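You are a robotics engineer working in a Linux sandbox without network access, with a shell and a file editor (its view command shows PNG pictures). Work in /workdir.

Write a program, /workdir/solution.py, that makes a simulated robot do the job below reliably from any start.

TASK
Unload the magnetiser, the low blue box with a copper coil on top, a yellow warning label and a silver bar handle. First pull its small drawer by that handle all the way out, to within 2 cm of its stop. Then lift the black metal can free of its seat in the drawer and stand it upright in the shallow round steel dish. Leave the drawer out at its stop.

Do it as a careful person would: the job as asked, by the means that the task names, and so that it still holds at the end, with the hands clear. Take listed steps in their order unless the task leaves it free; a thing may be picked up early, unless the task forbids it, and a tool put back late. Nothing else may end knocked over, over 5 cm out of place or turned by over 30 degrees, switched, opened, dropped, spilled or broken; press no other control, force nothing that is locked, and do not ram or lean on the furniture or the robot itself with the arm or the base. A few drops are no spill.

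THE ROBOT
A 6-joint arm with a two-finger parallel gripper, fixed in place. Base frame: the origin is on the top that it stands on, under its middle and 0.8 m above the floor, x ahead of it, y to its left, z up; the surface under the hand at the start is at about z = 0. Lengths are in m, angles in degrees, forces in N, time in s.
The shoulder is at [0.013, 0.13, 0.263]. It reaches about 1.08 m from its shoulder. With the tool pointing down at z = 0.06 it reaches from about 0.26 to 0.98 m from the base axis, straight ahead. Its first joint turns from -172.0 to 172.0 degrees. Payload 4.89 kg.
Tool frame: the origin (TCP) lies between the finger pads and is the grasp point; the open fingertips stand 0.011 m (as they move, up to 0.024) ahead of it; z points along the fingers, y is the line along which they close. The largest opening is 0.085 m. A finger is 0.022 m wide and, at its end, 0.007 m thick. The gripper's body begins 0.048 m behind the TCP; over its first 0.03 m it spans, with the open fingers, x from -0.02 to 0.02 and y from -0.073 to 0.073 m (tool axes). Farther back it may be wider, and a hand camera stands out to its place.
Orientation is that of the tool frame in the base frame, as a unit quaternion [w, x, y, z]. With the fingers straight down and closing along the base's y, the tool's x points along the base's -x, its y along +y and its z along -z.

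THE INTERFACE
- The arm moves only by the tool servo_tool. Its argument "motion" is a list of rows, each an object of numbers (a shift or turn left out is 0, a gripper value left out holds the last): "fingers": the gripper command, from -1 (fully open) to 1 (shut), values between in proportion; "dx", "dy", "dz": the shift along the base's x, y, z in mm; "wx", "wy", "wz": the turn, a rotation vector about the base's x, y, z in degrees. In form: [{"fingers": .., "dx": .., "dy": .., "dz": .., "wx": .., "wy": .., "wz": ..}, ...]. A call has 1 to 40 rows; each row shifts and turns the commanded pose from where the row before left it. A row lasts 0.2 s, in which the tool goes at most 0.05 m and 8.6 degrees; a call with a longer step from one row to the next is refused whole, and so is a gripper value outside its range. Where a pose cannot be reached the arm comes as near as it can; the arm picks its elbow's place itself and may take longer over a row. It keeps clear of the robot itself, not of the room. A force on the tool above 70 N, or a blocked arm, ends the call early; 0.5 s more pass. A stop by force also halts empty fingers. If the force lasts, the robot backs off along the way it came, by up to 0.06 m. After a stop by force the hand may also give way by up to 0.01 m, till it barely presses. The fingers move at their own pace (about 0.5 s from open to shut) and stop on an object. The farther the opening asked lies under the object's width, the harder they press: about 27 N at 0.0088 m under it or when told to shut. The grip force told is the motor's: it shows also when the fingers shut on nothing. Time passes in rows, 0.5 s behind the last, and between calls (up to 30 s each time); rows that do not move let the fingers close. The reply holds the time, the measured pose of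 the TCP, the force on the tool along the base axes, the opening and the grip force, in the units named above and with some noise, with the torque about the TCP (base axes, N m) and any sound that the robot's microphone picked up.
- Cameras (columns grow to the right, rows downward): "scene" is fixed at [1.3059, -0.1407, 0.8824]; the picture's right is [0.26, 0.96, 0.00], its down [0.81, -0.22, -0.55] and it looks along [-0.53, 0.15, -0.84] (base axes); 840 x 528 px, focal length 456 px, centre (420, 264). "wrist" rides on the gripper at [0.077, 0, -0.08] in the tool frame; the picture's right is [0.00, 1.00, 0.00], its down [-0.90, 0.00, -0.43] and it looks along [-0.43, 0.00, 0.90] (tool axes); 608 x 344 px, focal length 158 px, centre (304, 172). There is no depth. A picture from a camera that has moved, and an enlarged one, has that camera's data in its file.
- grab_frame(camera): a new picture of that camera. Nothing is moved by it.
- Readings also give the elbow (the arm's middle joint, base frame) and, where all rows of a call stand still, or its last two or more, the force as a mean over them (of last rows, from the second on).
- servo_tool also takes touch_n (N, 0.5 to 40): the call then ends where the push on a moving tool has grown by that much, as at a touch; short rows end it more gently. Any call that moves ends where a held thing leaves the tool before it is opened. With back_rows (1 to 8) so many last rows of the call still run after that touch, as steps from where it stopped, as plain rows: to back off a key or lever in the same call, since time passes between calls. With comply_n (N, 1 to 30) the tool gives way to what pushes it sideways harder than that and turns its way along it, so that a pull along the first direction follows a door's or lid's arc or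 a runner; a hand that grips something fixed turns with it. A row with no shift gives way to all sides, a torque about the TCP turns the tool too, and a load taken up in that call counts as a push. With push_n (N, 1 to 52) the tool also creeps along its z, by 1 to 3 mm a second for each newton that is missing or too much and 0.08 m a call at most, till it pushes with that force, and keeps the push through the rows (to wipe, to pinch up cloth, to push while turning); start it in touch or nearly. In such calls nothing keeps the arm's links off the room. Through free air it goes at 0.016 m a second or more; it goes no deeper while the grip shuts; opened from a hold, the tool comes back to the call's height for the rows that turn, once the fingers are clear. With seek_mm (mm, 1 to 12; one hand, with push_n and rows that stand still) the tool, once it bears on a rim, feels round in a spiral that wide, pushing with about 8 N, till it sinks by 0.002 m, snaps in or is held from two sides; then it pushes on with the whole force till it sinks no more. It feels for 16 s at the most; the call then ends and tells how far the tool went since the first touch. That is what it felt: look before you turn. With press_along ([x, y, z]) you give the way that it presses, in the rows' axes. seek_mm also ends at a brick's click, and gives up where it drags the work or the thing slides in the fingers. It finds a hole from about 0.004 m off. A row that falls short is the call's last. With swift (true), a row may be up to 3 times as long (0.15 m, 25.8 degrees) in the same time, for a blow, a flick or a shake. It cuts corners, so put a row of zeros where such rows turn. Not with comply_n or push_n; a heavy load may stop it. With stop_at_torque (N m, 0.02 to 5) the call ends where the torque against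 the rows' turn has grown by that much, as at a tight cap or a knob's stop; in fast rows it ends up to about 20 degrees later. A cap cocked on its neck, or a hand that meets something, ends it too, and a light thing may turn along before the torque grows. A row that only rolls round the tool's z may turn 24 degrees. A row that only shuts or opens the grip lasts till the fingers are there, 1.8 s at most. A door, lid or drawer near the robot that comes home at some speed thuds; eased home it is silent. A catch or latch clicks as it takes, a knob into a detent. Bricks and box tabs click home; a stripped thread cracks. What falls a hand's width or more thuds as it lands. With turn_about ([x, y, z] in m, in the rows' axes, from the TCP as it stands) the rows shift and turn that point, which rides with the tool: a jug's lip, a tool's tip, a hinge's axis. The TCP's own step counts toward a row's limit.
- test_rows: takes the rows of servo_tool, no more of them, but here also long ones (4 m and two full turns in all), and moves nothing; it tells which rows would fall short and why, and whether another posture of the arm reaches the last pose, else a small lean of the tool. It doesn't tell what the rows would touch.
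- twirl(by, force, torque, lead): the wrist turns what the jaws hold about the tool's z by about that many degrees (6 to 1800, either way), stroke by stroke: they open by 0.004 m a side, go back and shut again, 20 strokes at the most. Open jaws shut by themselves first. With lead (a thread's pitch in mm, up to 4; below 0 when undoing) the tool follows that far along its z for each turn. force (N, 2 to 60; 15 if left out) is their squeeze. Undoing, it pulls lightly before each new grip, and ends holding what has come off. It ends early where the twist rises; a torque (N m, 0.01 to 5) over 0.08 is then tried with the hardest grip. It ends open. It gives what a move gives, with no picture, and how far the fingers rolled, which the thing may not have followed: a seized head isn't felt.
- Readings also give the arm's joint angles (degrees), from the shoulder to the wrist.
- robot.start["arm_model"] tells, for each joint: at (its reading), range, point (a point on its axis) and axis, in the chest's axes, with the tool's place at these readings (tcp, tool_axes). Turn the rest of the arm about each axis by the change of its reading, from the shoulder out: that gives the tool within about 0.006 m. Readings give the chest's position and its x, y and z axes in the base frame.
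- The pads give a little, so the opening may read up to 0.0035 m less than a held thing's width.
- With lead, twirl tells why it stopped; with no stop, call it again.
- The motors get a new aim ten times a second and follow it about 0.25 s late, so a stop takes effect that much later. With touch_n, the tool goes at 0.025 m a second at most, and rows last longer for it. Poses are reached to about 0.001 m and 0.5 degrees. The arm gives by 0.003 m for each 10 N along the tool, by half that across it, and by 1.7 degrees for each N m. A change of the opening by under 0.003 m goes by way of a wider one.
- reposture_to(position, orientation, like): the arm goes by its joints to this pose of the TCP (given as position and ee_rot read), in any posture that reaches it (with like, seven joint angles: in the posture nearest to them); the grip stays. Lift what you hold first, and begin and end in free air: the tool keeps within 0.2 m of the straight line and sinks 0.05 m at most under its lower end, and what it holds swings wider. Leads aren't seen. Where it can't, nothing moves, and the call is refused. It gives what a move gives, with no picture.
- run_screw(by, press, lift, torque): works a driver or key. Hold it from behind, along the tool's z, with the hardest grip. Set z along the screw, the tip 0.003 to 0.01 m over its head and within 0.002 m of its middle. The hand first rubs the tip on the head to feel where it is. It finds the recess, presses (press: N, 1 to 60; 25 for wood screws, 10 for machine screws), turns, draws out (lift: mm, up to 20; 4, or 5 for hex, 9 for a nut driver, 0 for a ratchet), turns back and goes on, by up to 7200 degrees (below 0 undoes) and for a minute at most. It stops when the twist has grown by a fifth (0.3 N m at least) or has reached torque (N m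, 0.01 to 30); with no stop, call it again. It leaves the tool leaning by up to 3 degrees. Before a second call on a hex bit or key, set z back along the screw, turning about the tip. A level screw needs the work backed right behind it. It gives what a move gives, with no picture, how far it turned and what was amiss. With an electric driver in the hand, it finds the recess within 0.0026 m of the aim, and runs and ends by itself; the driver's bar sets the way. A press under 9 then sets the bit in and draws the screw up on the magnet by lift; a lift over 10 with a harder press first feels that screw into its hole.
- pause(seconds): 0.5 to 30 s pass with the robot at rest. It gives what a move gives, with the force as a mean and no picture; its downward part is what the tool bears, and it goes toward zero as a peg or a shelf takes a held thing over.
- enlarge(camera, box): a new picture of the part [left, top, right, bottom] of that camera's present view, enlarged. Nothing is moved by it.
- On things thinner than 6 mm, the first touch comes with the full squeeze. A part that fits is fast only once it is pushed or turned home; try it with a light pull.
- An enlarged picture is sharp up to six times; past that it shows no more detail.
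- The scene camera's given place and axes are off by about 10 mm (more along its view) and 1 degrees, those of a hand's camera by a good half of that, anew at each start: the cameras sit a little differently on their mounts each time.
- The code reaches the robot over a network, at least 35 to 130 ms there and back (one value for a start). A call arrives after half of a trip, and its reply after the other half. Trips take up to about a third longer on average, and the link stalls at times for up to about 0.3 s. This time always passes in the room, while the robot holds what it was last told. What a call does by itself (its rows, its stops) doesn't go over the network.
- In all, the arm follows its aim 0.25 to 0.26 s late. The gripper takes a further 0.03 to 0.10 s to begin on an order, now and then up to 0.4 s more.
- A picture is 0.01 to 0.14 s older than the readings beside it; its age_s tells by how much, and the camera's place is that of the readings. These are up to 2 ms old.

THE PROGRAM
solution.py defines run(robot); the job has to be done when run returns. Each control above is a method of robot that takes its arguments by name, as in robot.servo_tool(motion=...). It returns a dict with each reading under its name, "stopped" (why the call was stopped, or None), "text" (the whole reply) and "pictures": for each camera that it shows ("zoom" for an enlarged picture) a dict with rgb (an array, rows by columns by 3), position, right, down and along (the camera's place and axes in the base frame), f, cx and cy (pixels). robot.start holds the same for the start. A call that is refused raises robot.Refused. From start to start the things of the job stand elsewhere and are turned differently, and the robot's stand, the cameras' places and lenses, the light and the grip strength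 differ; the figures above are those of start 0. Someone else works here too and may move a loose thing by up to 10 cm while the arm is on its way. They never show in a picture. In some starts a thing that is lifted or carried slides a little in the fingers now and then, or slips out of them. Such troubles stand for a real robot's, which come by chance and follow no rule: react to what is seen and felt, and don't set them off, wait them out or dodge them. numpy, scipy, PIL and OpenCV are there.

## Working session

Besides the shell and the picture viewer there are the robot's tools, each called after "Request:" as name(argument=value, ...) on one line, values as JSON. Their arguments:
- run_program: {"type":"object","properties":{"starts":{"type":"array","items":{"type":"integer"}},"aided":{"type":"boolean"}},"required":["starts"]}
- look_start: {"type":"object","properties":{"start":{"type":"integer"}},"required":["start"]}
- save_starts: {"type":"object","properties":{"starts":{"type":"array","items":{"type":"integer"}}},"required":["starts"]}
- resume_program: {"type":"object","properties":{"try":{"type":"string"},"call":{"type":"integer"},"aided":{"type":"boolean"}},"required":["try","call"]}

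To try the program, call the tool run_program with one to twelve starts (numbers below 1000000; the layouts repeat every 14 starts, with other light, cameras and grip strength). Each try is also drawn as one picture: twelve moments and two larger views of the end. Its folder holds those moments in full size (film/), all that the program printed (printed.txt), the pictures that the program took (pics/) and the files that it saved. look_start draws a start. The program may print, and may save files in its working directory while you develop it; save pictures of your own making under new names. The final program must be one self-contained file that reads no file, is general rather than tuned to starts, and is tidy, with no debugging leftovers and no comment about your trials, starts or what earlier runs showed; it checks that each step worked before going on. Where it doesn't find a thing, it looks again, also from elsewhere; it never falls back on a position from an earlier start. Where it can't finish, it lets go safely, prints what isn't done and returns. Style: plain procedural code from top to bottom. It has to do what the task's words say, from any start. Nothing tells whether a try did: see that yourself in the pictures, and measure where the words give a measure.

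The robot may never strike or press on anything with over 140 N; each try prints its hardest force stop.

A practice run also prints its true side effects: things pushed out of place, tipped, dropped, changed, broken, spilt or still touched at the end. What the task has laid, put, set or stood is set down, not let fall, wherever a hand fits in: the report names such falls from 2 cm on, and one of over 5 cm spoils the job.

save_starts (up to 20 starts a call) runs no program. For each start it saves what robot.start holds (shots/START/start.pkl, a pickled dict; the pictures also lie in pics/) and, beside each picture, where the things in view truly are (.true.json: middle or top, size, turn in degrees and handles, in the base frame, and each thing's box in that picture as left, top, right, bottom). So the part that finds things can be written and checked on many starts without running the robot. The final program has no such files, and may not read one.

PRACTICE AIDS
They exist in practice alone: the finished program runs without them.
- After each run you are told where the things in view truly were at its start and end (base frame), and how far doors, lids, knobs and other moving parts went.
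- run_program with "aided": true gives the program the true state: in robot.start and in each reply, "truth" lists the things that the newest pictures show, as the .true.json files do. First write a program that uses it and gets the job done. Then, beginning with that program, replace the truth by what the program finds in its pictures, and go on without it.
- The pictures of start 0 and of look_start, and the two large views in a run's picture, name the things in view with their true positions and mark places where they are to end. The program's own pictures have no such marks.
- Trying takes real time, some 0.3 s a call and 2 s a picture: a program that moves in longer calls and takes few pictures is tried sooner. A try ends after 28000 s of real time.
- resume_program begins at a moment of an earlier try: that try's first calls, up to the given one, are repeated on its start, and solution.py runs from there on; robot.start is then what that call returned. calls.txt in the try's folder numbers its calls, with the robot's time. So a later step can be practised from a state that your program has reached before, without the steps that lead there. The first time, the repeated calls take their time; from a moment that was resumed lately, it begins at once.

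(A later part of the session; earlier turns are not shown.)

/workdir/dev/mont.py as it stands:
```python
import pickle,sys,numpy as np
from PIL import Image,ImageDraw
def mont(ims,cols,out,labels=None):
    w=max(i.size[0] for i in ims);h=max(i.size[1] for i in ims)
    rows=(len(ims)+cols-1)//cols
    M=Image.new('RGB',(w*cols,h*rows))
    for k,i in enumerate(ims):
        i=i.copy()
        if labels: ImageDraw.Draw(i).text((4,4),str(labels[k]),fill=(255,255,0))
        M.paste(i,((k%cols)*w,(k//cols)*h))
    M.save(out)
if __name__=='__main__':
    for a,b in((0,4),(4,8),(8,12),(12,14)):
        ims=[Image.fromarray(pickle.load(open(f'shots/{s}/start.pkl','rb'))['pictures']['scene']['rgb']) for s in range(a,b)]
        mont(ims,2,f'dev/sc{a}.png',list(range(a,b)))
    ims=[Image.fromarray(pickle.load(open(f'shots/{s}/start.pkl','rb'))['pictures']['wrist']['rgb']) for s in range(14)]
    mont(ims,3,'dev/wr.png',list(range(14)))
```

Request:
run_program(starts=[22,23,24,25,26,27,28])

```text
start 22: the program ran to its end; ended at 117 s after 57 calls; force stops 0; side effects: none; picture: runs/009_start22/film.png
truly, at the start (base frame, m): magnetiser drawer middle [0.66, 0.21, 0.048], slid to 0.0 (shut 0.0, open 0.17); steel parts dish middle [0.818, -0.015, 0.021], turned 142.0 degrees; magnetiser power switch middle [0.856, 0.164, 0.152], turned to -0.0 degrees (shut 0.0, open 90.0); balancing machine start button middle [0.297, 0.182, 0.074], slid to -0.0 (shut 0.0, open 0.006); magnetiser voltage dial middle [0.93, 0.164, 0.152], turned to -0.0 degrees (shut 0.0, open 180.0); magnetiser pulse button middle [0.893, 0.172, 0.074], slid to -0.0 (shut 0.0, open 0.006); balancing machine power switch middle [0.223, 0.174, 0.074], turned to -0.0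 degrees (shut 0.0, open 90.0); armature middle [0.2, -0.03, 0.02], turned 7.0 degrees
truly, at the end (base frame, m): magnetiser drawer middle [0.66, 0.04, 0.048], slid to 0.1699 (shut 0.0, open 0.17); magnet can middle [0.818, -0.014, 0.057], turned -94.0 degrees; steel parts dish middle [0.819, -0.016, 0.021], turned 144.0 degrees; magnetiser power switch middle [0.856, 0.164, 0.152], turned to -0.0 degrees (shut 0.0, open 90.0); magnetiser voltage dial middle [0.93, 0.164, 0.152], turned to -0.0 degrees (shut 0.0, open 180.0); magnetiser pulse button middle [0.893, 0.172, 0.074], slid to -0.0 (shut 0.0, open 0.006); magnetiser charge button middle [1.004, 0.172, 0.152], slid to -0.0 (shut 0.0, open 0.006)
truly, parts that move: magnetiser drawer slides from 0 (shut) to 170 (open) mm: 0 at the start, 0 to 170 on the way, 169.9 at the end; magnetiser power switch turns from 0 (shut) to 90 (open) degrees: -0 at the start, -0 to -0 on the way, -0 at the end; balancing machine start button slides from 0 (shut) to 6 (open) mm: -0 at the start, -0 to -0 on the way, -0 at the end; magnetiser voltage dial turns from 0 (shut) to 180 (open) degrees: -0 at the start, -0 to -0 on the way, -0 at the end; magnetiser pulse button slides from 0 (shut) to 6 (open) mm: -0 at the start, -0 to -0 on the way, -0 at the end; balancing machine power switch turns from 0 (shut) to 90 (open) degrees: -0 at the start, -0 to -0 on the way, -0 at the end; magnetiser charge button slides from 0 (shut) to 6 (open) mm: -0 at the start, -0 to -0 on the way, -0 at the end; magnetiser dump button slides from 0 (shut) to 6 (open) mm: -0 at the start, -0 to -0 on the way, -0 at the end
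Done: the drawer is out at its stop and the can stands in the dish.

start 23: the program ran to its end; ended at 166 s after 74 calls; force stops 0; side effects: none; picture: runs/009_start23/film.png
truly, at the start (base frame, m): magnetiser drawer middle [0.71, 0.21, 0.048], slid to 0.0 (shut 0.0, open 0.17); steel parts dish middle [0.931, -0.043, 0.021], turned -15.0 degrees
truly, at the end (base frame, m): magnetiser drawer middle [0.71, 0.044, 0.048], slid to 0.1663 (shut 0.0, open 0.17); magnet can middle [0.932, -0.045, 0.057], turned 60.0 degrees; steel parts dish middle [0.931, -0.043, 0.021], turned -15.0 degrees; magnetiser power switch middle [0.906, 0.165, 0.152], turned to -0.0 degrees (shut 0.0, open 90.0); magnetiser voltage dial middle [0.98, 0.165, 0.152], turned to -0.0 degrees (shut 0.0, open 180.0); magnetiser pulse button middle [0.943, 0.173, 0.074], slid to -0.0 (shut 0.0, open 0.006); magnetiser charge button middle [1.054, 0.173, 0.152], slid to -0.0 (shut 0.0, open 0.006)
truly, parts that move: magnetiser drawer slides from 0 (shut) to 170 (open) mm: 0 at the start, 0 to 170 on the way, 166.3 at the end; magnetiser power switch turns from 0 (shut) to 90 (open) degrees: -0 at the start, -0 to -0 on the way, -0 at the end; magnetiser voltage dial turns from 0 (shut) to 180 (open) degrees: -0 at the start, -0 to -0 on the way, -0 at the end; magnetiser pulse button slides from 0 (shut) to 6 (open) mm: -0 at the start, -0 to -0 on the way, -0 at the end; magnetiser charge button slides from 0 (shut) to 6 (open) mm: -0 at the start, -0 to -0 on the way, -0 at the end; magnetiser dump button slides from 0 (shut) to 6 (open) mm: -0 at the start, -0 to -0 on the way, -0 at the end; balancing machine start button slides from 0 (shut) to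 6 (open) mm: -0 at the start, -0 to -0 on the way, -0 at the end; balancing machine power switch turns from 0 (shut) to 90 (open) degrees: -0 at the start, -0 to -0 on the way, -0 at the end
Done: the drawer is out at its stop and the can stands in the dish.

start 24: the program ran to its end; ended at 121 s after 57 calls; force stops 0; side effects: none; picture: runs/009_start24/film.png
truly, at the start (base frame, m): magnetiser drawer middle [0.66, 0.21, 0.048], slid to 0.0 (shut 0.0, open 0.17); steel parts dish middle [0.894, -0.015, 0.021], turned 7.0 degrees
truly, at the end (base frame, m): magnetiser drawer middle [0.66, 0.04, 0.048], slid to 0.17 (shut 0.0, open 0.17); magnet can middle [0.895, -0.015, 0.057], turned -175.0 degrees; steel parts dish middle [0.894, -0.015, 0.021], turned 7.0 degrees; magnetiser power switch middle [0.856, 0.164, 0.152], turned to -0.0 degrees (shut 0.0, open 90.0); magnetiser voltage dial middle [0.93, 0.164, 0.152], turned to -0.0 degrees (shut 0.0, open 180.0); magnetiser pulse button middle [0.893, 0.172, 0.074], slid to -0.0 (shut 0.0, open 0.006); magnetiser charge button middle [1.004, 0.172, 0.152], slid to -0.0 (shut 0.0, open 0.006)
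truly, parts that move: magnetiser drawer slides from 0 (shut) to 170 (open) mm: 0 at the start, 0 to 170 on the way, 170 at the end; magnetiser power switch turns from 0 (shut) to 90 (open) degrees: -0 at the start, -0 to -0 on the way, -0 at the end; magnetiser voltage dial turns from 0 (shut) to 180 (open) degrees: -0 at the start, -0 to -0 on the way, -0 at the end; magnetiser pulse button slides from 0 (shut) to 6 (open) mm: -0 at the start, -0 to -0 on the way, -0 at the end; magnetiser charge button slides from 0 (shut) to 6 (open) mm: -0 at the start, -0 to -0 on the way, -0 at the end; magnetiser dump button slides from 0 (shut) to 6 (open) mm: -0 at the start, -0 to -0 on the way, -0 at the end; balancing machine start button slides from 0 (shut) to 6 (open) mm: -0 at the start, -0 to -0 on the way, -0 at the end; balancing machine power switch turns from 0 (shut) to 90 (open) degrees: -0 at the start, -0 to -0 on the way, -0 at the end
Done: the drawer is out at its stop and the can stands in the dish.

start 25: the program ran to its end; ended at 119 s after 57 calls; force stops 0; side effects: none; picture: runs/009_start25/film.png
truly, at the start (base frame, m): magnetiser drawer middle [0.66, 0.21, 0.048], slid to 0.0 (shut 0.0, open 0.17); steel parts dish middle [0.839, 0.019, 0.021], turned -168.0 degrees; balancing machine start button middle [0.297, 0.183, 0.074], slid to -0.0 (shut 0.0, open 0.006); balancing machine power switch middle [0.223, 0.175, 0.074], turned to -0.0 degrees (shut 0.0, open 90.0); magnetiser power switch middle [0.856, 0.165, 0.152], turned to -0.0 degrees (shut 0.0, open 90.0)
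truly, at the end (base frame, m): magnetiser drawer middle [0.66, 0.04, 0.048], slid to 0.17 (shut 0.0, open 0.17); magnet can middle [0.84, 0.018, 0.057], turned -55.0 degrees; steel parts dish middle [0.839, 0.019, 0.021], turned -168.0 degrees; magnetiser power switch middle [0.856, 0.165, 0.152], turned to -0.0 degrees (shut 0.0, open 90.0); magnetiser voltage dial middle [0.93, 0.165, 0.152], turned to -0.0 degrees (shut 0.0, open 180.0); magnetiser pulse button middle [0.893, 0.173, 0.074], slid to -0.0 (shut 0.0, open 0.006); magnetiser charge button middle [1.004, 0.173, 0.152], slid to -0.0 (shut 0.0, open 0.006)
truly, parts that move: magnetiser drawer slides from 0 (shut) to 170 (open) mm: 0 at the start, 0 to 170 on the way, 170 at the end; balancing machine start button slides from 0 (shut) to 6 (open) mm: -0 at the start, -0 to -0 on the way, -0 at the end; balancing machine power switch turns from 0 (shut) to 90 (open) degrees: -0 at the start, -0 to -0 on the way, -0 at the end; magnetiser power switch turns from 0 (shut) to 90 (open) degrees: -0 at the start, -0 to -0 on the way, -0 at the end; magnetiser voltage dial turns from 0 (shut) to 180 (open) degrees: -0 at the start, -0 to -0 on the way, -0 at the end; magnetiser pulse button slides from 0 (shut) to 6 (open) mm: -0 at the start, -0 to -0 on the way, -0 at the end; magnetiser charge button slides from 0 (shut) to 6 (open) mm: -0 at the start, -0 to -0 on the way, -0 at the end; magnetiser dump button slides from 0 (shut) to 6 (open) mm: -0 at the start, -0 to -0 on the way, -0 at the end
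Done: the drawer is out at its stop and the can stands in the dish.

start 26: the program ran to its end; ended at 163 s after 78 calls; force stops 0; side effects: none; picture: runs/009_start26/film.png
truly, at the start (base frame, m): magnetiser drawer middle [0.66, 0.21, 0.048], slid to -0.0 (shut 0.0, open 0.17); steel parts dish middle [0.816, -0.057, 0.021], turned -52.0 degrees; balancing machine start button middle [0.297, 0.182, 0.074], slid to -0.0 (shut 0.0, open 0.006); balancing machine power switch middle [0.223, 0.174, 0.074], turned to -0.0 degrees (shut 0.0, open 90.0); magnetiser power switch middle [0.856, 0.164, 0.152], turned to -0.0 degrees (shut 0.0, open 90.0); magnetiser pulse button middle [0.893, 0.172, 0.074], slid to -0.0 (shut 0.0, open 0.006); magnetiser voltage dial middle [0.93, 0.164, 0.152], turned to -0.0 degrees (shut 0.0, open 180.0)
truly, at the end (base frame, m): magnetiser drawer middle [0.66, 0.04, 0.048], slid to 0.1695 (shut 0.0, open 0.17); magnet can middle [0.818, -0.056, 0.057], turned -39.0 degrees; steel parts dish middle [0.816, -0.057, 0.021], turned -52.0 degrees; magnetiser power switch middle [0.856, 0.164, 0.152], turned to -0.0 degrees (shut 0.0, open 90.0); magnetiser voltage dial middle [0.93, 0.164, 0.152], turned to -0.0 degrees (shut 0.0, open 180.0); magnetiser pulse button middle [0.893, 0.172, 0.074], slid to -0.0 (shut 0.0, open 0.006); magnetiser charge button middle [1.004, 0.172, 0.152], slid to -0.0 (shut 0.0, open 0.006)
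truly, parts that move: magnetiser drawer slides from 0 (shut) to 170 (open) mm: -0 at the start, -0 to 170 on the way, 169.5 at the end; balancing machine start button slides from 0 (shut) to 6 (open) mm: -0 at the start, -0 to -0 on the way, -0 at the end; balancing machine power switch turns from 0 (shut) to 90 (open) degrees: -0 at the start, -0 to -0 on the way, -0 at the end; magnetiser power switch turns from 0 (shut) to 90 (open) degrees: -0 at the start, -0 to -0 on the way, -0 at the end; magnetiser pulse button slides from 0 (shut) to 6 (open) mm: -0 at the start, -0 to -0 on the way, -0 at the end; magnetiser voltage dial turns from 0 (shut) to 180 (open) degrees: -0 at the start, -0 to -0 on the way, -0 at the end; magnetiser charge button slides from 0 (shut) to 6 (open) mm: -0 at the start, -0 to -0 on the way, -0 at the end; magnetiser dump button slides from 0 (shut) to 6 (open) mm: -0 at the start, -0 to -0 on the way, -0 at the end
Done: the drawer is out at its stop and the can stands in the dish.

start 27: the program crashed; ended at 90 s after 41 calls; force stops 0; side effects: magnet can is still touched; picture: runs/009_start27/film.png
truly, at the start (base frame, m): magnetiser drawer middle [0.66, 0.21, 0.048], slid to 0.0 (shut 0.0, open 0.17); steel parts dish middle [0.919, -0.036, 0.021], turned -51.0 degrees; armature middle [0.2, -0.03, 0.02], turned 7.0 degrees
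truly, at the end (base frame, m): magnetiser drawer middle [0.66, 0.04, 0.048], slid to 0.17 (shut 0.0, open 0.17); magnet can middle [0.855, 0.045, 0.223], turned 92.0 degrees; steel parts dish middle [0.919, -0.036, 0.021], turned -51.0 degrees; magnetiser power switch middle [0.856, 0.165, 0.152], turned to -0.0 degrees (shut 0.0, open 90.0); magnetiser voltage dial middle [0.93, 0.165, 0.152], turned to -0.0 degrees (shut 0.0, open 180.0); magnetiser pulse button middle [0.893, 0.173, 0.074], slid to -0.0 (shut 0.0, open 0.006); magnetiser charge button middle [1.004, 0.173, 0.152], slid to -0.0 (shut 0.0, open 0.006); magnetiser dump button middle [0.967, 0.173, 0.074], slid to -0.0 (shut 0.0, open 0.006)
truly, parts that move: magnetiser drawer slides from 0 (shut) to 170 (open) mm: 0 at the start, 0 to 170 on the way, 170 at the end; magnetiser power switch turns from 0 (shut) to 90 (open) degrees: -0 at the start, -0 to -0 on the way, -0 at the end; magnetiser voltage dial turns from 0 (shut) to 180 (open) degrees: -0 at the start, -0 to -0 on the way, -0 at the end; magnetiser pulse button slides from 0 (shut) to 6 (open) mm: -0 at the start, -0 to -0 on the way, -0 at the end; magnetiser charge button slides from 0 (shut) to 6 (open) mm: -0 at the start, -0 to -0 on the way, -0 at the end; magnetiser dump button slides from 0 (shut) to 6 (open) mm: -0 at the start, -0 to -0 on the way, -0 at the end; balancing machine start button slides from 0 (shut) to 6 (open) mm: -0 at the start, -0 to -0 on the way, -0 at the end; balancing machine power switch turns from 0 (shut) to 90 (open) degrees: -0 at the start, -0 to -0 on the way, -0 at the end
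Traceback (most recent call last):
  File "solution.py", line 925, in run
    unload_can(job)
    ~~~~~~~~~~^^^^^
  File "solution.py", line 897, in unload_can
    place = carry_can(job, options.lean[choice], options.depth[choice], to_dish)
  File "solution.py", line 844, in carry_can
    plan = plan or choose_release(job, bench_spots(job), lean, depth)
                                       ~~~~~~~~~~~^^^^^
  File "solution.py", line 743, in bench_spots
    spots = from_machine(job, list(product((0.21, 0.26, 0.31), (-0.10, -0.15))))
  File "solution.py", line 89, in from_machine
    return job.origin + Rot.from_euler("z", job.yaw, degrees=True).apply(np.asarray(points) - [0.0, out, 0.0])
                                                                         ~~~~~~~~~~~~~~~~~~~^~~~~~~~~~~~~~~~~
ValueError: operands could not be broadcast together with shapes (6,2) (3,)

start 28: the program crashed; ended at 65 s after 33 calls; force stops 0; side effects: magnet can was dragged, not carried; picture: runs/009_start28/film.png
truly, at the start (base frame, m): magnetiser drawer middle [0.66, 0.21, 0.048], slid to 0.0 (shut 0.0, open 0.17); steel parts dish middle [1.099, 0.027, 0.021], turned 121.0 degrees; armature middle [0.2, -0.03, 0.02], turned 7.0 degrees
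truly, at the end (base frame, m): magnetiser drawer middle [0.66, 0.04, 0.048], slid to 0.17 (shut 0.0, open 0.17); magnet can middle [0.694, 0.074, 0.073], turned -141.0 degrees; steel parts dish middle [1.099, 0.027, 0.021], turned 121.0 degrees; magnetiser power switch middle [0.856, 0.165, 0.152], turned to -0.0 degrees (shut 0.0, open 90.0); magnetiser pulse button middle [0.893, 0.173, 0.074], slid to -0.0 (shut 0.0, open 0.006); magnetiser voltage dial middle [0.93, 0.165, 0.152], turned to -0.0 degrees (shut 0.0, open 180.0); magnetiser dump button middle [0.967, 0.173, 0.074], slid to -0.0 (shut 0.0, open 0.006); balancing machine power switch middle [0.223, 0.175, 0.074], turned to -0.0 degrees (shut 0.0, open 90.0); magnetiser charge button middle [1.004, 0.173, 0.152], slid to -0.0 (shut 0.0, open 0.006); armature middle [0.2, -0.03, 0.02], turned 7.0 degrees
truly, parts that move: magnetiser drawer slides from 0 (shut) to 170 (open) mm: 0 at the start, 0 to 170 on the way, 170 at the end; magnetiser power switch turns from 0 (shut) to 90 (open) degrees: -0 at the start, -0 to -0 on the way, -0 at the end; magnetiser voltage dial turns from 0 (shut) to 180 (open) degrees: -0 at the start, -0 to -0 on the way, -0 at the end; magnetiser pulse button slides from 0 (shut) to 6 (open) mm: -0 at the start, -0 to -0 on the way, -0 at the end; magnetiser charge button slides from 0 (shut) to 6 (open) mm: -0 at the start, -0 to -0 on the way, -0 at the end; magnetiser dump button slides from 0 (shut) to 6 (open) mm: -0 at the start, -0 to -0 on the way, -0 at the end; balancing machine start button slides from 0 (shut) to 6 (open) mm: -0 at the start, -0 to -0 on the way, -0 at the end; balancing machine power switch turns from 0 (shut) to 90 (open) degrees: -0 at the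 start, -0 to -0 on the way, -0 at the end
Traceback (most recent call last):
  File "solution.py", line 925, in run
    unload_can(job)
    ~~~~~~~~~~^^^^^
  File "solution.py", line 889, in unload_can
    choice = choose_grasp(job, options, dish_spots(job) if to_dish else bench_spots(job), least_room)
                                                                        ~~~~~~~~~~~^^^^^
  File "solution.py", line 743, in bench_spots
    spots = from_machine(job, list(product((0.21, 0.26, 0.31), (-0.10, -0.15))))
  File "solution.py", line 89, in from_machine
    return job.origin + Rot.from_euler("z", job.yaw, degrees=True).apply(np.asarray(points) - [0.0, out, 0.0])
                                                                         ~~~~~~~~~~~~~~~~~~~^~~~~~~~~~~~~~~~~
ValueError: operands could not be broadcast together with shapes (6,2) (3,)
```

```bash
cd /workdir; for s in 22 23 24 25 26 27 28; do echo "== $s"; cut -c1-150 runs/009_start$s/notes.txt | grep -v "^[0-9.]* can1"; done
```

```text
== 22
51.7 drawer True 0.1684 0.1699 
54.8 dish [ 0.8185 -0.016   0.0419] 0.9176 
60.8 can2 [0.665  0.0437 0.0724 0.     0.    ] 0.6645 2 
60.8 grasp True [ 0.665   0.0437  0.0849 67.5    -5.     -0.    ] [ 0.6673  0.0494  0.1546 67.5    -5.     -0.    ] 0.0179 0.03 
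71.4 recheck 0.806 [0.6655 0.043  0.0724 0.     0.    ] 0.7722 
77.1 grip True 0.0622 
80.4 lifted True 0.0622 [-0.1, -0.14, -4.4] 
80.4 release True [ 0.8185 -0.016   0.0689 67.5    -5.      0.    ] 
88.5 dish [ 0.8175 -0.016   0.0419] 0.8372 
95.5 setdown True [-0.0009  0.0004  0.001  -0.4385  0.0416 -0.0138] stopped in row 20: the force on the tool changed by as much as was asked; the comm
103.3 dish [ 0.8185 -0.016   0.0419] 0.936 
108.5 can2 [ 0.8177 -0.0143  0.0564  0.      0.    ] 0.6541 2 
112.6 drawer 0.1684 0.1701 
== 23
54.3 drawer True 0.1684 0.1703 
57.4 dish [ 0.932  -0.0435  0.0422] 0.9532 
63.8 can2 [0.6822 0.074  0.0727 0.     0.    ] 0.8614 2 
63.8 grasp True [  0.6822   0.074    0.0852 -60.      -5.      -0.    ] [  0.6853   0.0687   0.1549 -60.      -5.      -0.    ] 0.0158 0.03 
75.6 recheck 0.7415 [0.6795 0.0765 0.0727 0.     0.    ] 0.6286 
82.2 grip True 0.0614 
85.5 lifted True 0.0614 [0.25, -0.26, -4.19] 
85.5 release True [  0.932   -0.0435   0.0692 -60.      -5.       0.    ] 
88.5 SLIP [  0.6825   0.0734   0.2589 -60.0494  -4.6363   0.2334] stopped in row 7: the held thing left the tool; the commanded pose is now the measur
99.7 dish [ 0.9325 -0.044   0.0422] 0.9527 
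105.8 can2 [0.686  0.0914 0.0727 0.     0.    ] 0.7505 2 
105.8 grasp True [   0.686     0.0914    0.0932 -120.      -30.       -0.    ] [   0.686     0.0914    0.1632 -120.      -30.       -0.    ] 0.0165 0.
117.3 recheck 0.9624 [0.6865 0.094  0.0727 0.     0.    ] 0.9646 
123.7 grip True 0.0614 
127.2 lifted True 0.0614 [0.03, -0.46, -4.8] 
127.2 release True [   0.9325   -0.044     0.0772 -120.      -30.        0.    ] 
135.6 dish [ 0.932  -0.0435  0.0422] 0.7572 
142.3 setdown True [-0.0004 -0.0001  0.0061  0.1231  0.0389  0.3314] stopped in row 17: the force on the tool changed by as much as was asked; the com
152.3 dish [ 0.9325 -0.044   0.0422] 0.9526 
157.2 can2 [ 0.9315 -0.046   0.0567  0.      0.    ] 0.7526 2 
161.5 drawer 0.1684 0.1665 
== 24
51.6 drawer True 0.1705 0.17 
54.6 dish [ 0.8925 -0.0145  0.0424] 0.955 
60.7 can2 [0.6929 0.0736 0.0729 0.     0.    ] 0.7997 2 
60.7 grasp True [   0.6929    0.0736    0.0854 -127.5      -5.       -0.    ] [   0.6892    0.0688    0.1552 -127.5      -5.       -0.    ] 0.0158 0.0
76.2 recheck 0.8065 [0.694  0.076  0.0729 0.     0.    ] 0.7323 
82.2 grip True 0.0613 
85.6 lifted True 0.0613 [-0.25, 0.02, -4.32] 
85.6 release True [   0.8925   -0.0145    0.0694 -127.5      -5.        0.    ] 
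91.5 dish [ 0.893  -0.014   0.0424] 0.854 
98.5 setdown True [ 0.0018 -0.0004  0.0005  0.1274  0.1311  0.235 ] stopped in row 20: the force on the tool changed by as much as was asked; the comm
107.9 dish [ 0.8925 -0.0145  0.0424] 0.9656 
112.9 can2 [ 0.8915 -0.0144  0.0569  0.      0.    ] 0.7652 2 
117.0 drawer 0.1705 0.1701 
== 25
54.9 drawer True 0.1695 0.1699 
57.4 dish [0.8395 0.02   0.0421] 0.9781 
63.0 can2 [0.6652 0.1204 0.0726 0.     0.    ] 0.6388 2 
63.0 grasp True [  0.6652   0.1204   0.0931 -90.     -35.      -0.    ] [  0.6652   0.0802   0.1504 -90.     -35.      -0.    ] 0.0223 0.022 
72.9 recheck 0.9875 [0.664  0.1185 0.0726 0.     0.    ] 0.9826 
79.4 grip True 0.0589 
83.6 lifted True 0.0589 [0.27, 0.14, -4.47] 
83.6 release True [  0.8395   0.02     0.0771 -90.     -35.       0.    ] 
88.9 dish [0.8395 0.021  0.0421] 0.7061 
96.0 setdown True [ 0.0005 -0.0002 -0.0001 -0.1292 -0.0757  0.1292] stopped in row 20: the force on the tool changed by as much as was asked; the comm
105.4 dish [0.84   0.02   0.0421] 0.9858 
110.6 can2 [0.8381 0.0196 0.0566 0.     0.    ] 0.7761 2 
114.8 drawer 0.1695 0.17 
== 26
52.9 drawer True 0.1693 0.17 
55.6 dish [ 0.8175 -0.056   0.0418] 0.8786 
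60.7 can2 [0.6622 0.0282 0.0723 0.     0.    ] 0.3883 2 
65.6 can2 [0.6617 0.0265 0.0723 0.     0.    ] 0.5872 2 
65.6 grasp True [  0.6617   0.0265   0.0848 -90.       0.       0.    ] [  0.6617   0.0265   0.1548 -90.       0.       0.    ] 0.017 0.03 
76.6 recheck 0.399 [0.661  0.034  0.0723 0.     0.    ] 0.4992 
82.9 grip True 0.0636 
86.7 lifted True 0.0636 [0.08, -0.17, -4.67] 
86.7 release True [  0.8175  -0.056    0.0688 -82.5      0.       0.    ] 
89.3 SLIP [  0.6635   0.0361   0.2526 -90.1616  -0.2435   0.2428] stopped in row 7: the held thing left the tool; the commanded pose is now the measur
100.9 dish [ 0.818  -0.0565  0.0418] 0.8891 
106.4 can2 [0.6657 0.0467 0.0723 0.     0.    ] 0.6803 2 
106.4 grasp True [  0.6657   0.0467   0.0848 105.      -5.      -0.    ] [  0.6642   0.0526   0.1545 105.      -5.      -0.    ] 0.018 0.03 
117.6 recheck 0.8708 [0.6665 0.0465 0.0723 0.     0.    ] 0.818 
123.8 grip True 0.0588 
127.0 lifted True 0.0588 [-0.14, 0.07, -4.23] 
127.0 release True [  0.818   -0.0565   0.0688 105.      -5.       0.    ] 
135.3 dish [ 0.8175 -0.056   0.0418] 0.8196 
140.9 setdown True [-0.0003 -0.0001  0.0286 -0.0206 -0.1396  0.1032] stopped in row 13: the force on the tool changed by as much as was asked; the com
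149.5 dish [ 0.818  -0.056   0.0418] 0.9077 
154.5 can2 [ 0.8175 -0.0554  0.0563  0.      0.    ] 0.7565 2 
158.6 drawer 0.1693 0.1696 
== 27
51.8 drawer True 0.1695 0.1701 
54.8 dish [ 0.9175 -0.036   0.0422] 0.9539 
60.8 can2 [0.6592 0.0739 0.0727 0.     0.    ] 0.7249 2 
60.8 grasp True [  0.6592   0.0739   0.0852 -52.5     -5.      -0.    ] [  0.663   0.069   0.155 -52.5    -5.     -0.   ] 0.0158 0.03 
71.5 recheck 0.5905 [0.6605 0.069  0.0727 0.     0.    ] 0.4683 
77.6 grip True 0.0594 
81.1 lifted True 0.0594 [0.12, 0.09, -4.34] 
81.1 release True [  0.9175  -0.036    0.0692 -52.5     -5.       0.    ] 
== 28
56.0 drawer True 0.1704 0.17 
58.9 dish [1.0965 0.03   0.0409] 0.8318 
64.8 can2 [0.6947 0.0751 0.0714 0.     0.    ] 0.8035 2 
```

View /workdir/runs/008_start19/film.png

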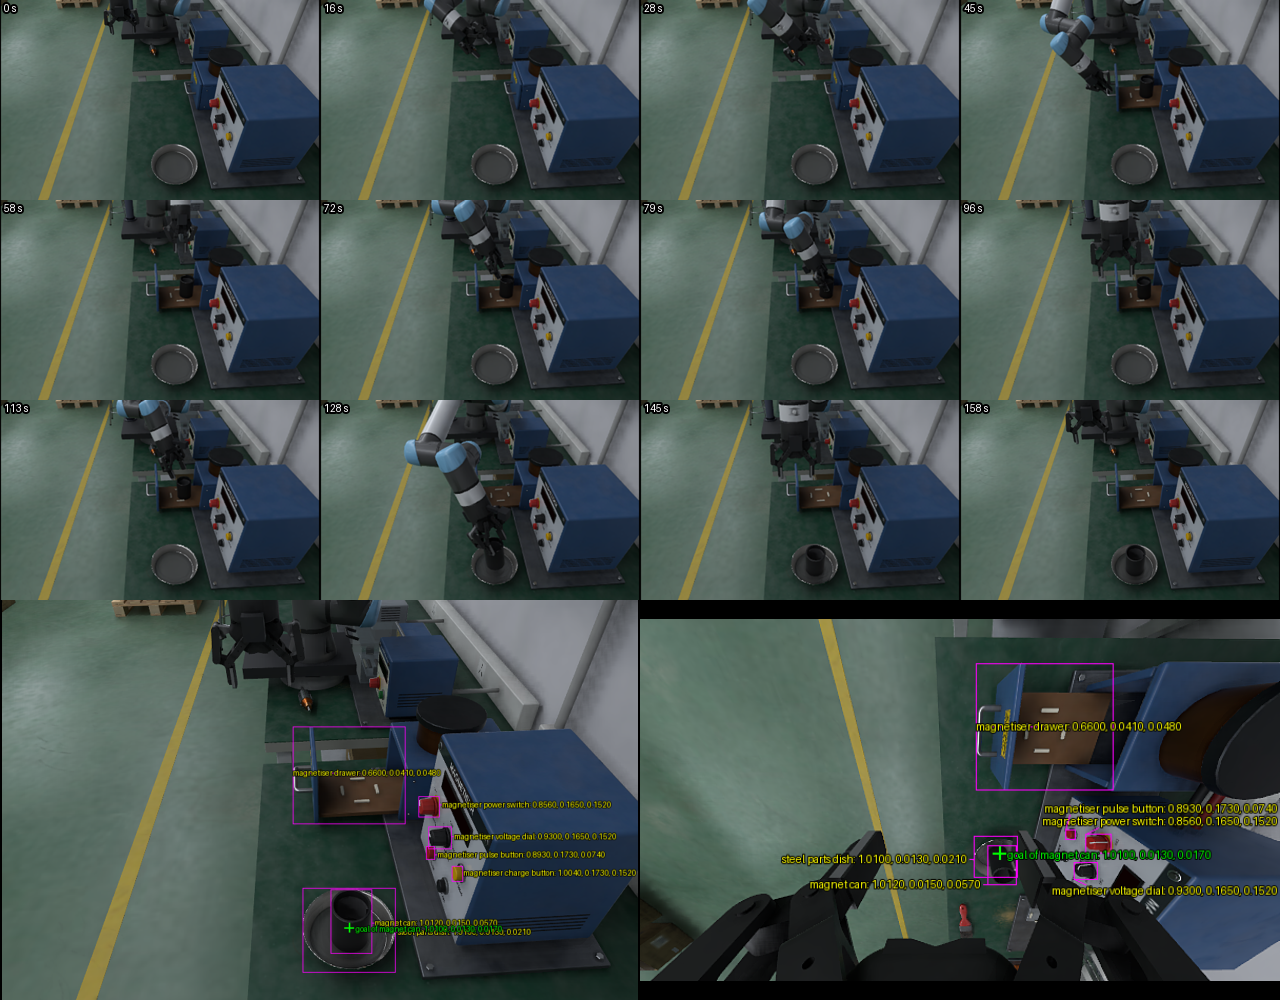

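```bash
cd /workdir; ls runs/009_start27/pics/*.png | tail -8; ls runs/008_start19/pics/*.png | tail -14; cat dev/m.py; tail -12 runs/009_start27/calls.txt
```

```text
runs/009_start27/pics/031_zoom.png
runs/009_start27/pics/033_wrist.png
runs/009_start27/pics/034_zoom.png
runs/009_start27/pics/037_zoom.png
runs/009_start27/pics/039_zoom.png
runs/009_start27/pics/043_zoom.png
runs/009_start27/pics/050_wrist.png
runs/009_start27/pics/052_wrist.png
runs/008_start19/pics/044_zoom.png
runs/008_start19/pics/055_wrist.png
runs/008_start19/pics/056_zoom.png
runs/008_start19/pics/058_zoom.png
runs/008_start19/pics/061_zoom.png
runs/008_start19/pics/065_zoom.png
runs/008_start19/pics/072_wrist.png
runs/008_start19/pics/074_wrist.png
runs/008_start19/pics/075_zoom.png
runs/008_start19/pics/083_wrist.png
runs/008_start19/pics/084_zoom.png
runs/008_start19/pics/086_zoom.png
runs/008_start19/pics/088_zoom.png
runs/008_start19/pics/091_zoom.png
import sys
sys.path.insert(0,'/workdir/dev')
from mont import mont
from PIL import Image
out=sys.argv[1];cols=int(sys.argv[2])
mont([Image.open(f).convert('RGB') for f in sys.argv[3:]],cols,out,[f.split('runs/')[-1] for f in sys.argv[3:]])
30 60.8 s servo_tool
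31 60.9 s enlarge
32 67.3 s servo_tool
33 71.5 s servo_tool
34 71.5 s enlarge
35 76.2 s servo_tool
36 77.6 s servo_tool
37 81.1 s servo_tool
38 86.2 s servo_tool
39 86.3 s grab_frame
40 89.6 s servo_tool
41 89.7 s grab_frame
```

```bash
cd /workdir; python3 dev/m.py dev/a.png 2 runs/009_start27/pics/050_wrist.png runs/009_start27/pics/052_wrist.png runs/008_start19/pics/072_wrist.png runs/008_start19/pics/074_wrist.png runs/008_start19/pics/065_zoom.png runs/009_start27/pics/043_zoom.png
```

```text
(no output)
```

View /workdir/dev/a.png

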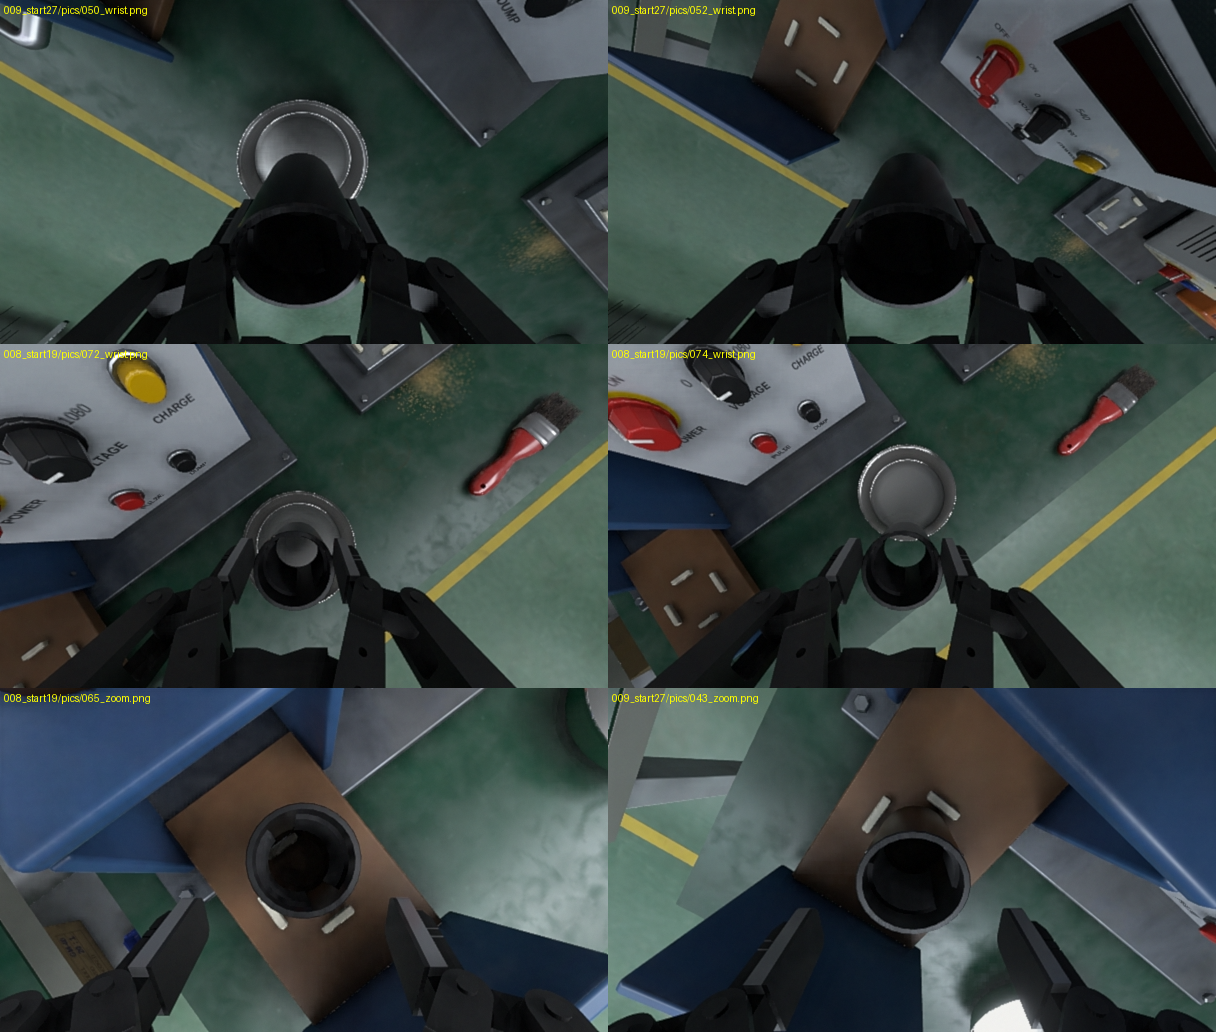

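```bash
cd /workdir; python3 - <<'E'
import json,glob
f=sorted(glob.glob('runs/008_start19/pics/*.json'))[-1]; print(open(f).read()[:600])
E
grep -n "mean force" -r dev/*.py | head -3; cat dev/t_plan.py | head -40; cat dev/geo.py | head -30
```

```text
{"position": [0.5835, -0.1755, 0.3293], "right": [0.0022, 0.8168, 0.5769], "down": [0.9004, -0.2526, 0.3542], "along": [0.435, 0.5187, -0.736], "f": 512.9, "cx": 321.9, "cy": 258.2, "age_s": 0.04}
dev/stage1.py:85:    w=set_fingers(job,0);p0=tool_pose(job)[0];log['grip']=[ok,w,job.reading['mean force']]
import pickle,time
exec(open('src/a_head.py').read()+open('src/b_geo.py').read())
np.set_printoptions(precision=3,suppress=True,linewidth=220)
st=pickle.load(open('shots/0/start.pkl','rb'))
job=SimpleNamespace(arm=arm_measures(st),origin=np.array([0.66,0.138,0]),yaw=0.,out=0.17,dish=None)
print(job.arm,arm_measures(pickle.load(open('shots/9/start.pkl','rb'))),len(hand_points(0.08)))
H=np.arange(-165,166,15);Ls=np.arange(-50,51,10)
def table(c,z,w=0.08):
    P=np.array([[c[0],c[1],z,h,l,0] for l in Ls for h in H],float);pts=hand_points(w);S=solids_now(job)
    a=np.min([clearance(job,backed(P,d),pts,S) for d in(0,0.025,0.05,0.08)],axis=0)
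    b=np.min([clearance(job,shifted(P,d*UP),pts,S) for d in(0,0.025,0.05,0.08)],axis=0)
    T=np.maximum(a,b).reshape(len(Ls),-1)
    print(c);print('    '+''.join(f'{h:5d}' for h in H))
    for l,r in zip(Ls,T):print(f'{l:4d}'+''.join('    x' if v==-1 else '    .' if v<0.002 else f'{v*1000:5.0f}' for v in r))
t=time.time()
for c in((0.66,0.075),(0.66,0.031),(0.669,0.119)):table(c,0.09)
for d in((0.816,-0.057),(1.08,0.027)):
    job.dish=np.r_[d,0.042];table(d,0.075)
print(time.time()-t)
import json,numpy as np
from PIL import Image
def load(f):
    f=f.replace('.png','').replace('.json','')
    p=json.load(open(f+'.json'))
    for k in('position','right','down','along'):p[k]=np.array(p[k])
    p['rgb']=np.array(Image.open(f+'.png').convert('RGB'));return p
def ray(p,u,v):
    d=p['along']+p['right']*(u-p['cx'])/p['f']+p['down']*(v-p['cy'])/p['f'];return d/np.linalg.norm(d)
def onz(p,u,v,z):
    d=ray(p,u,v);return p['position']+d*(z-p['position'][2])/d[2]
def ony(p,u,v,y):
    d=ray(p,u,v);return p['position']+d*(y-p['position'][1])/d[1]
def tri(obs):
    A=np.zeros((3,3));b=np.zeros(3)
    for p,u,v in obs:
        d=ray(p,u,v);M=np.eye(3)-np.outer(d,d);A+=M;b+=M@p['position']
    return np.linalg.solve(A,b)
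```

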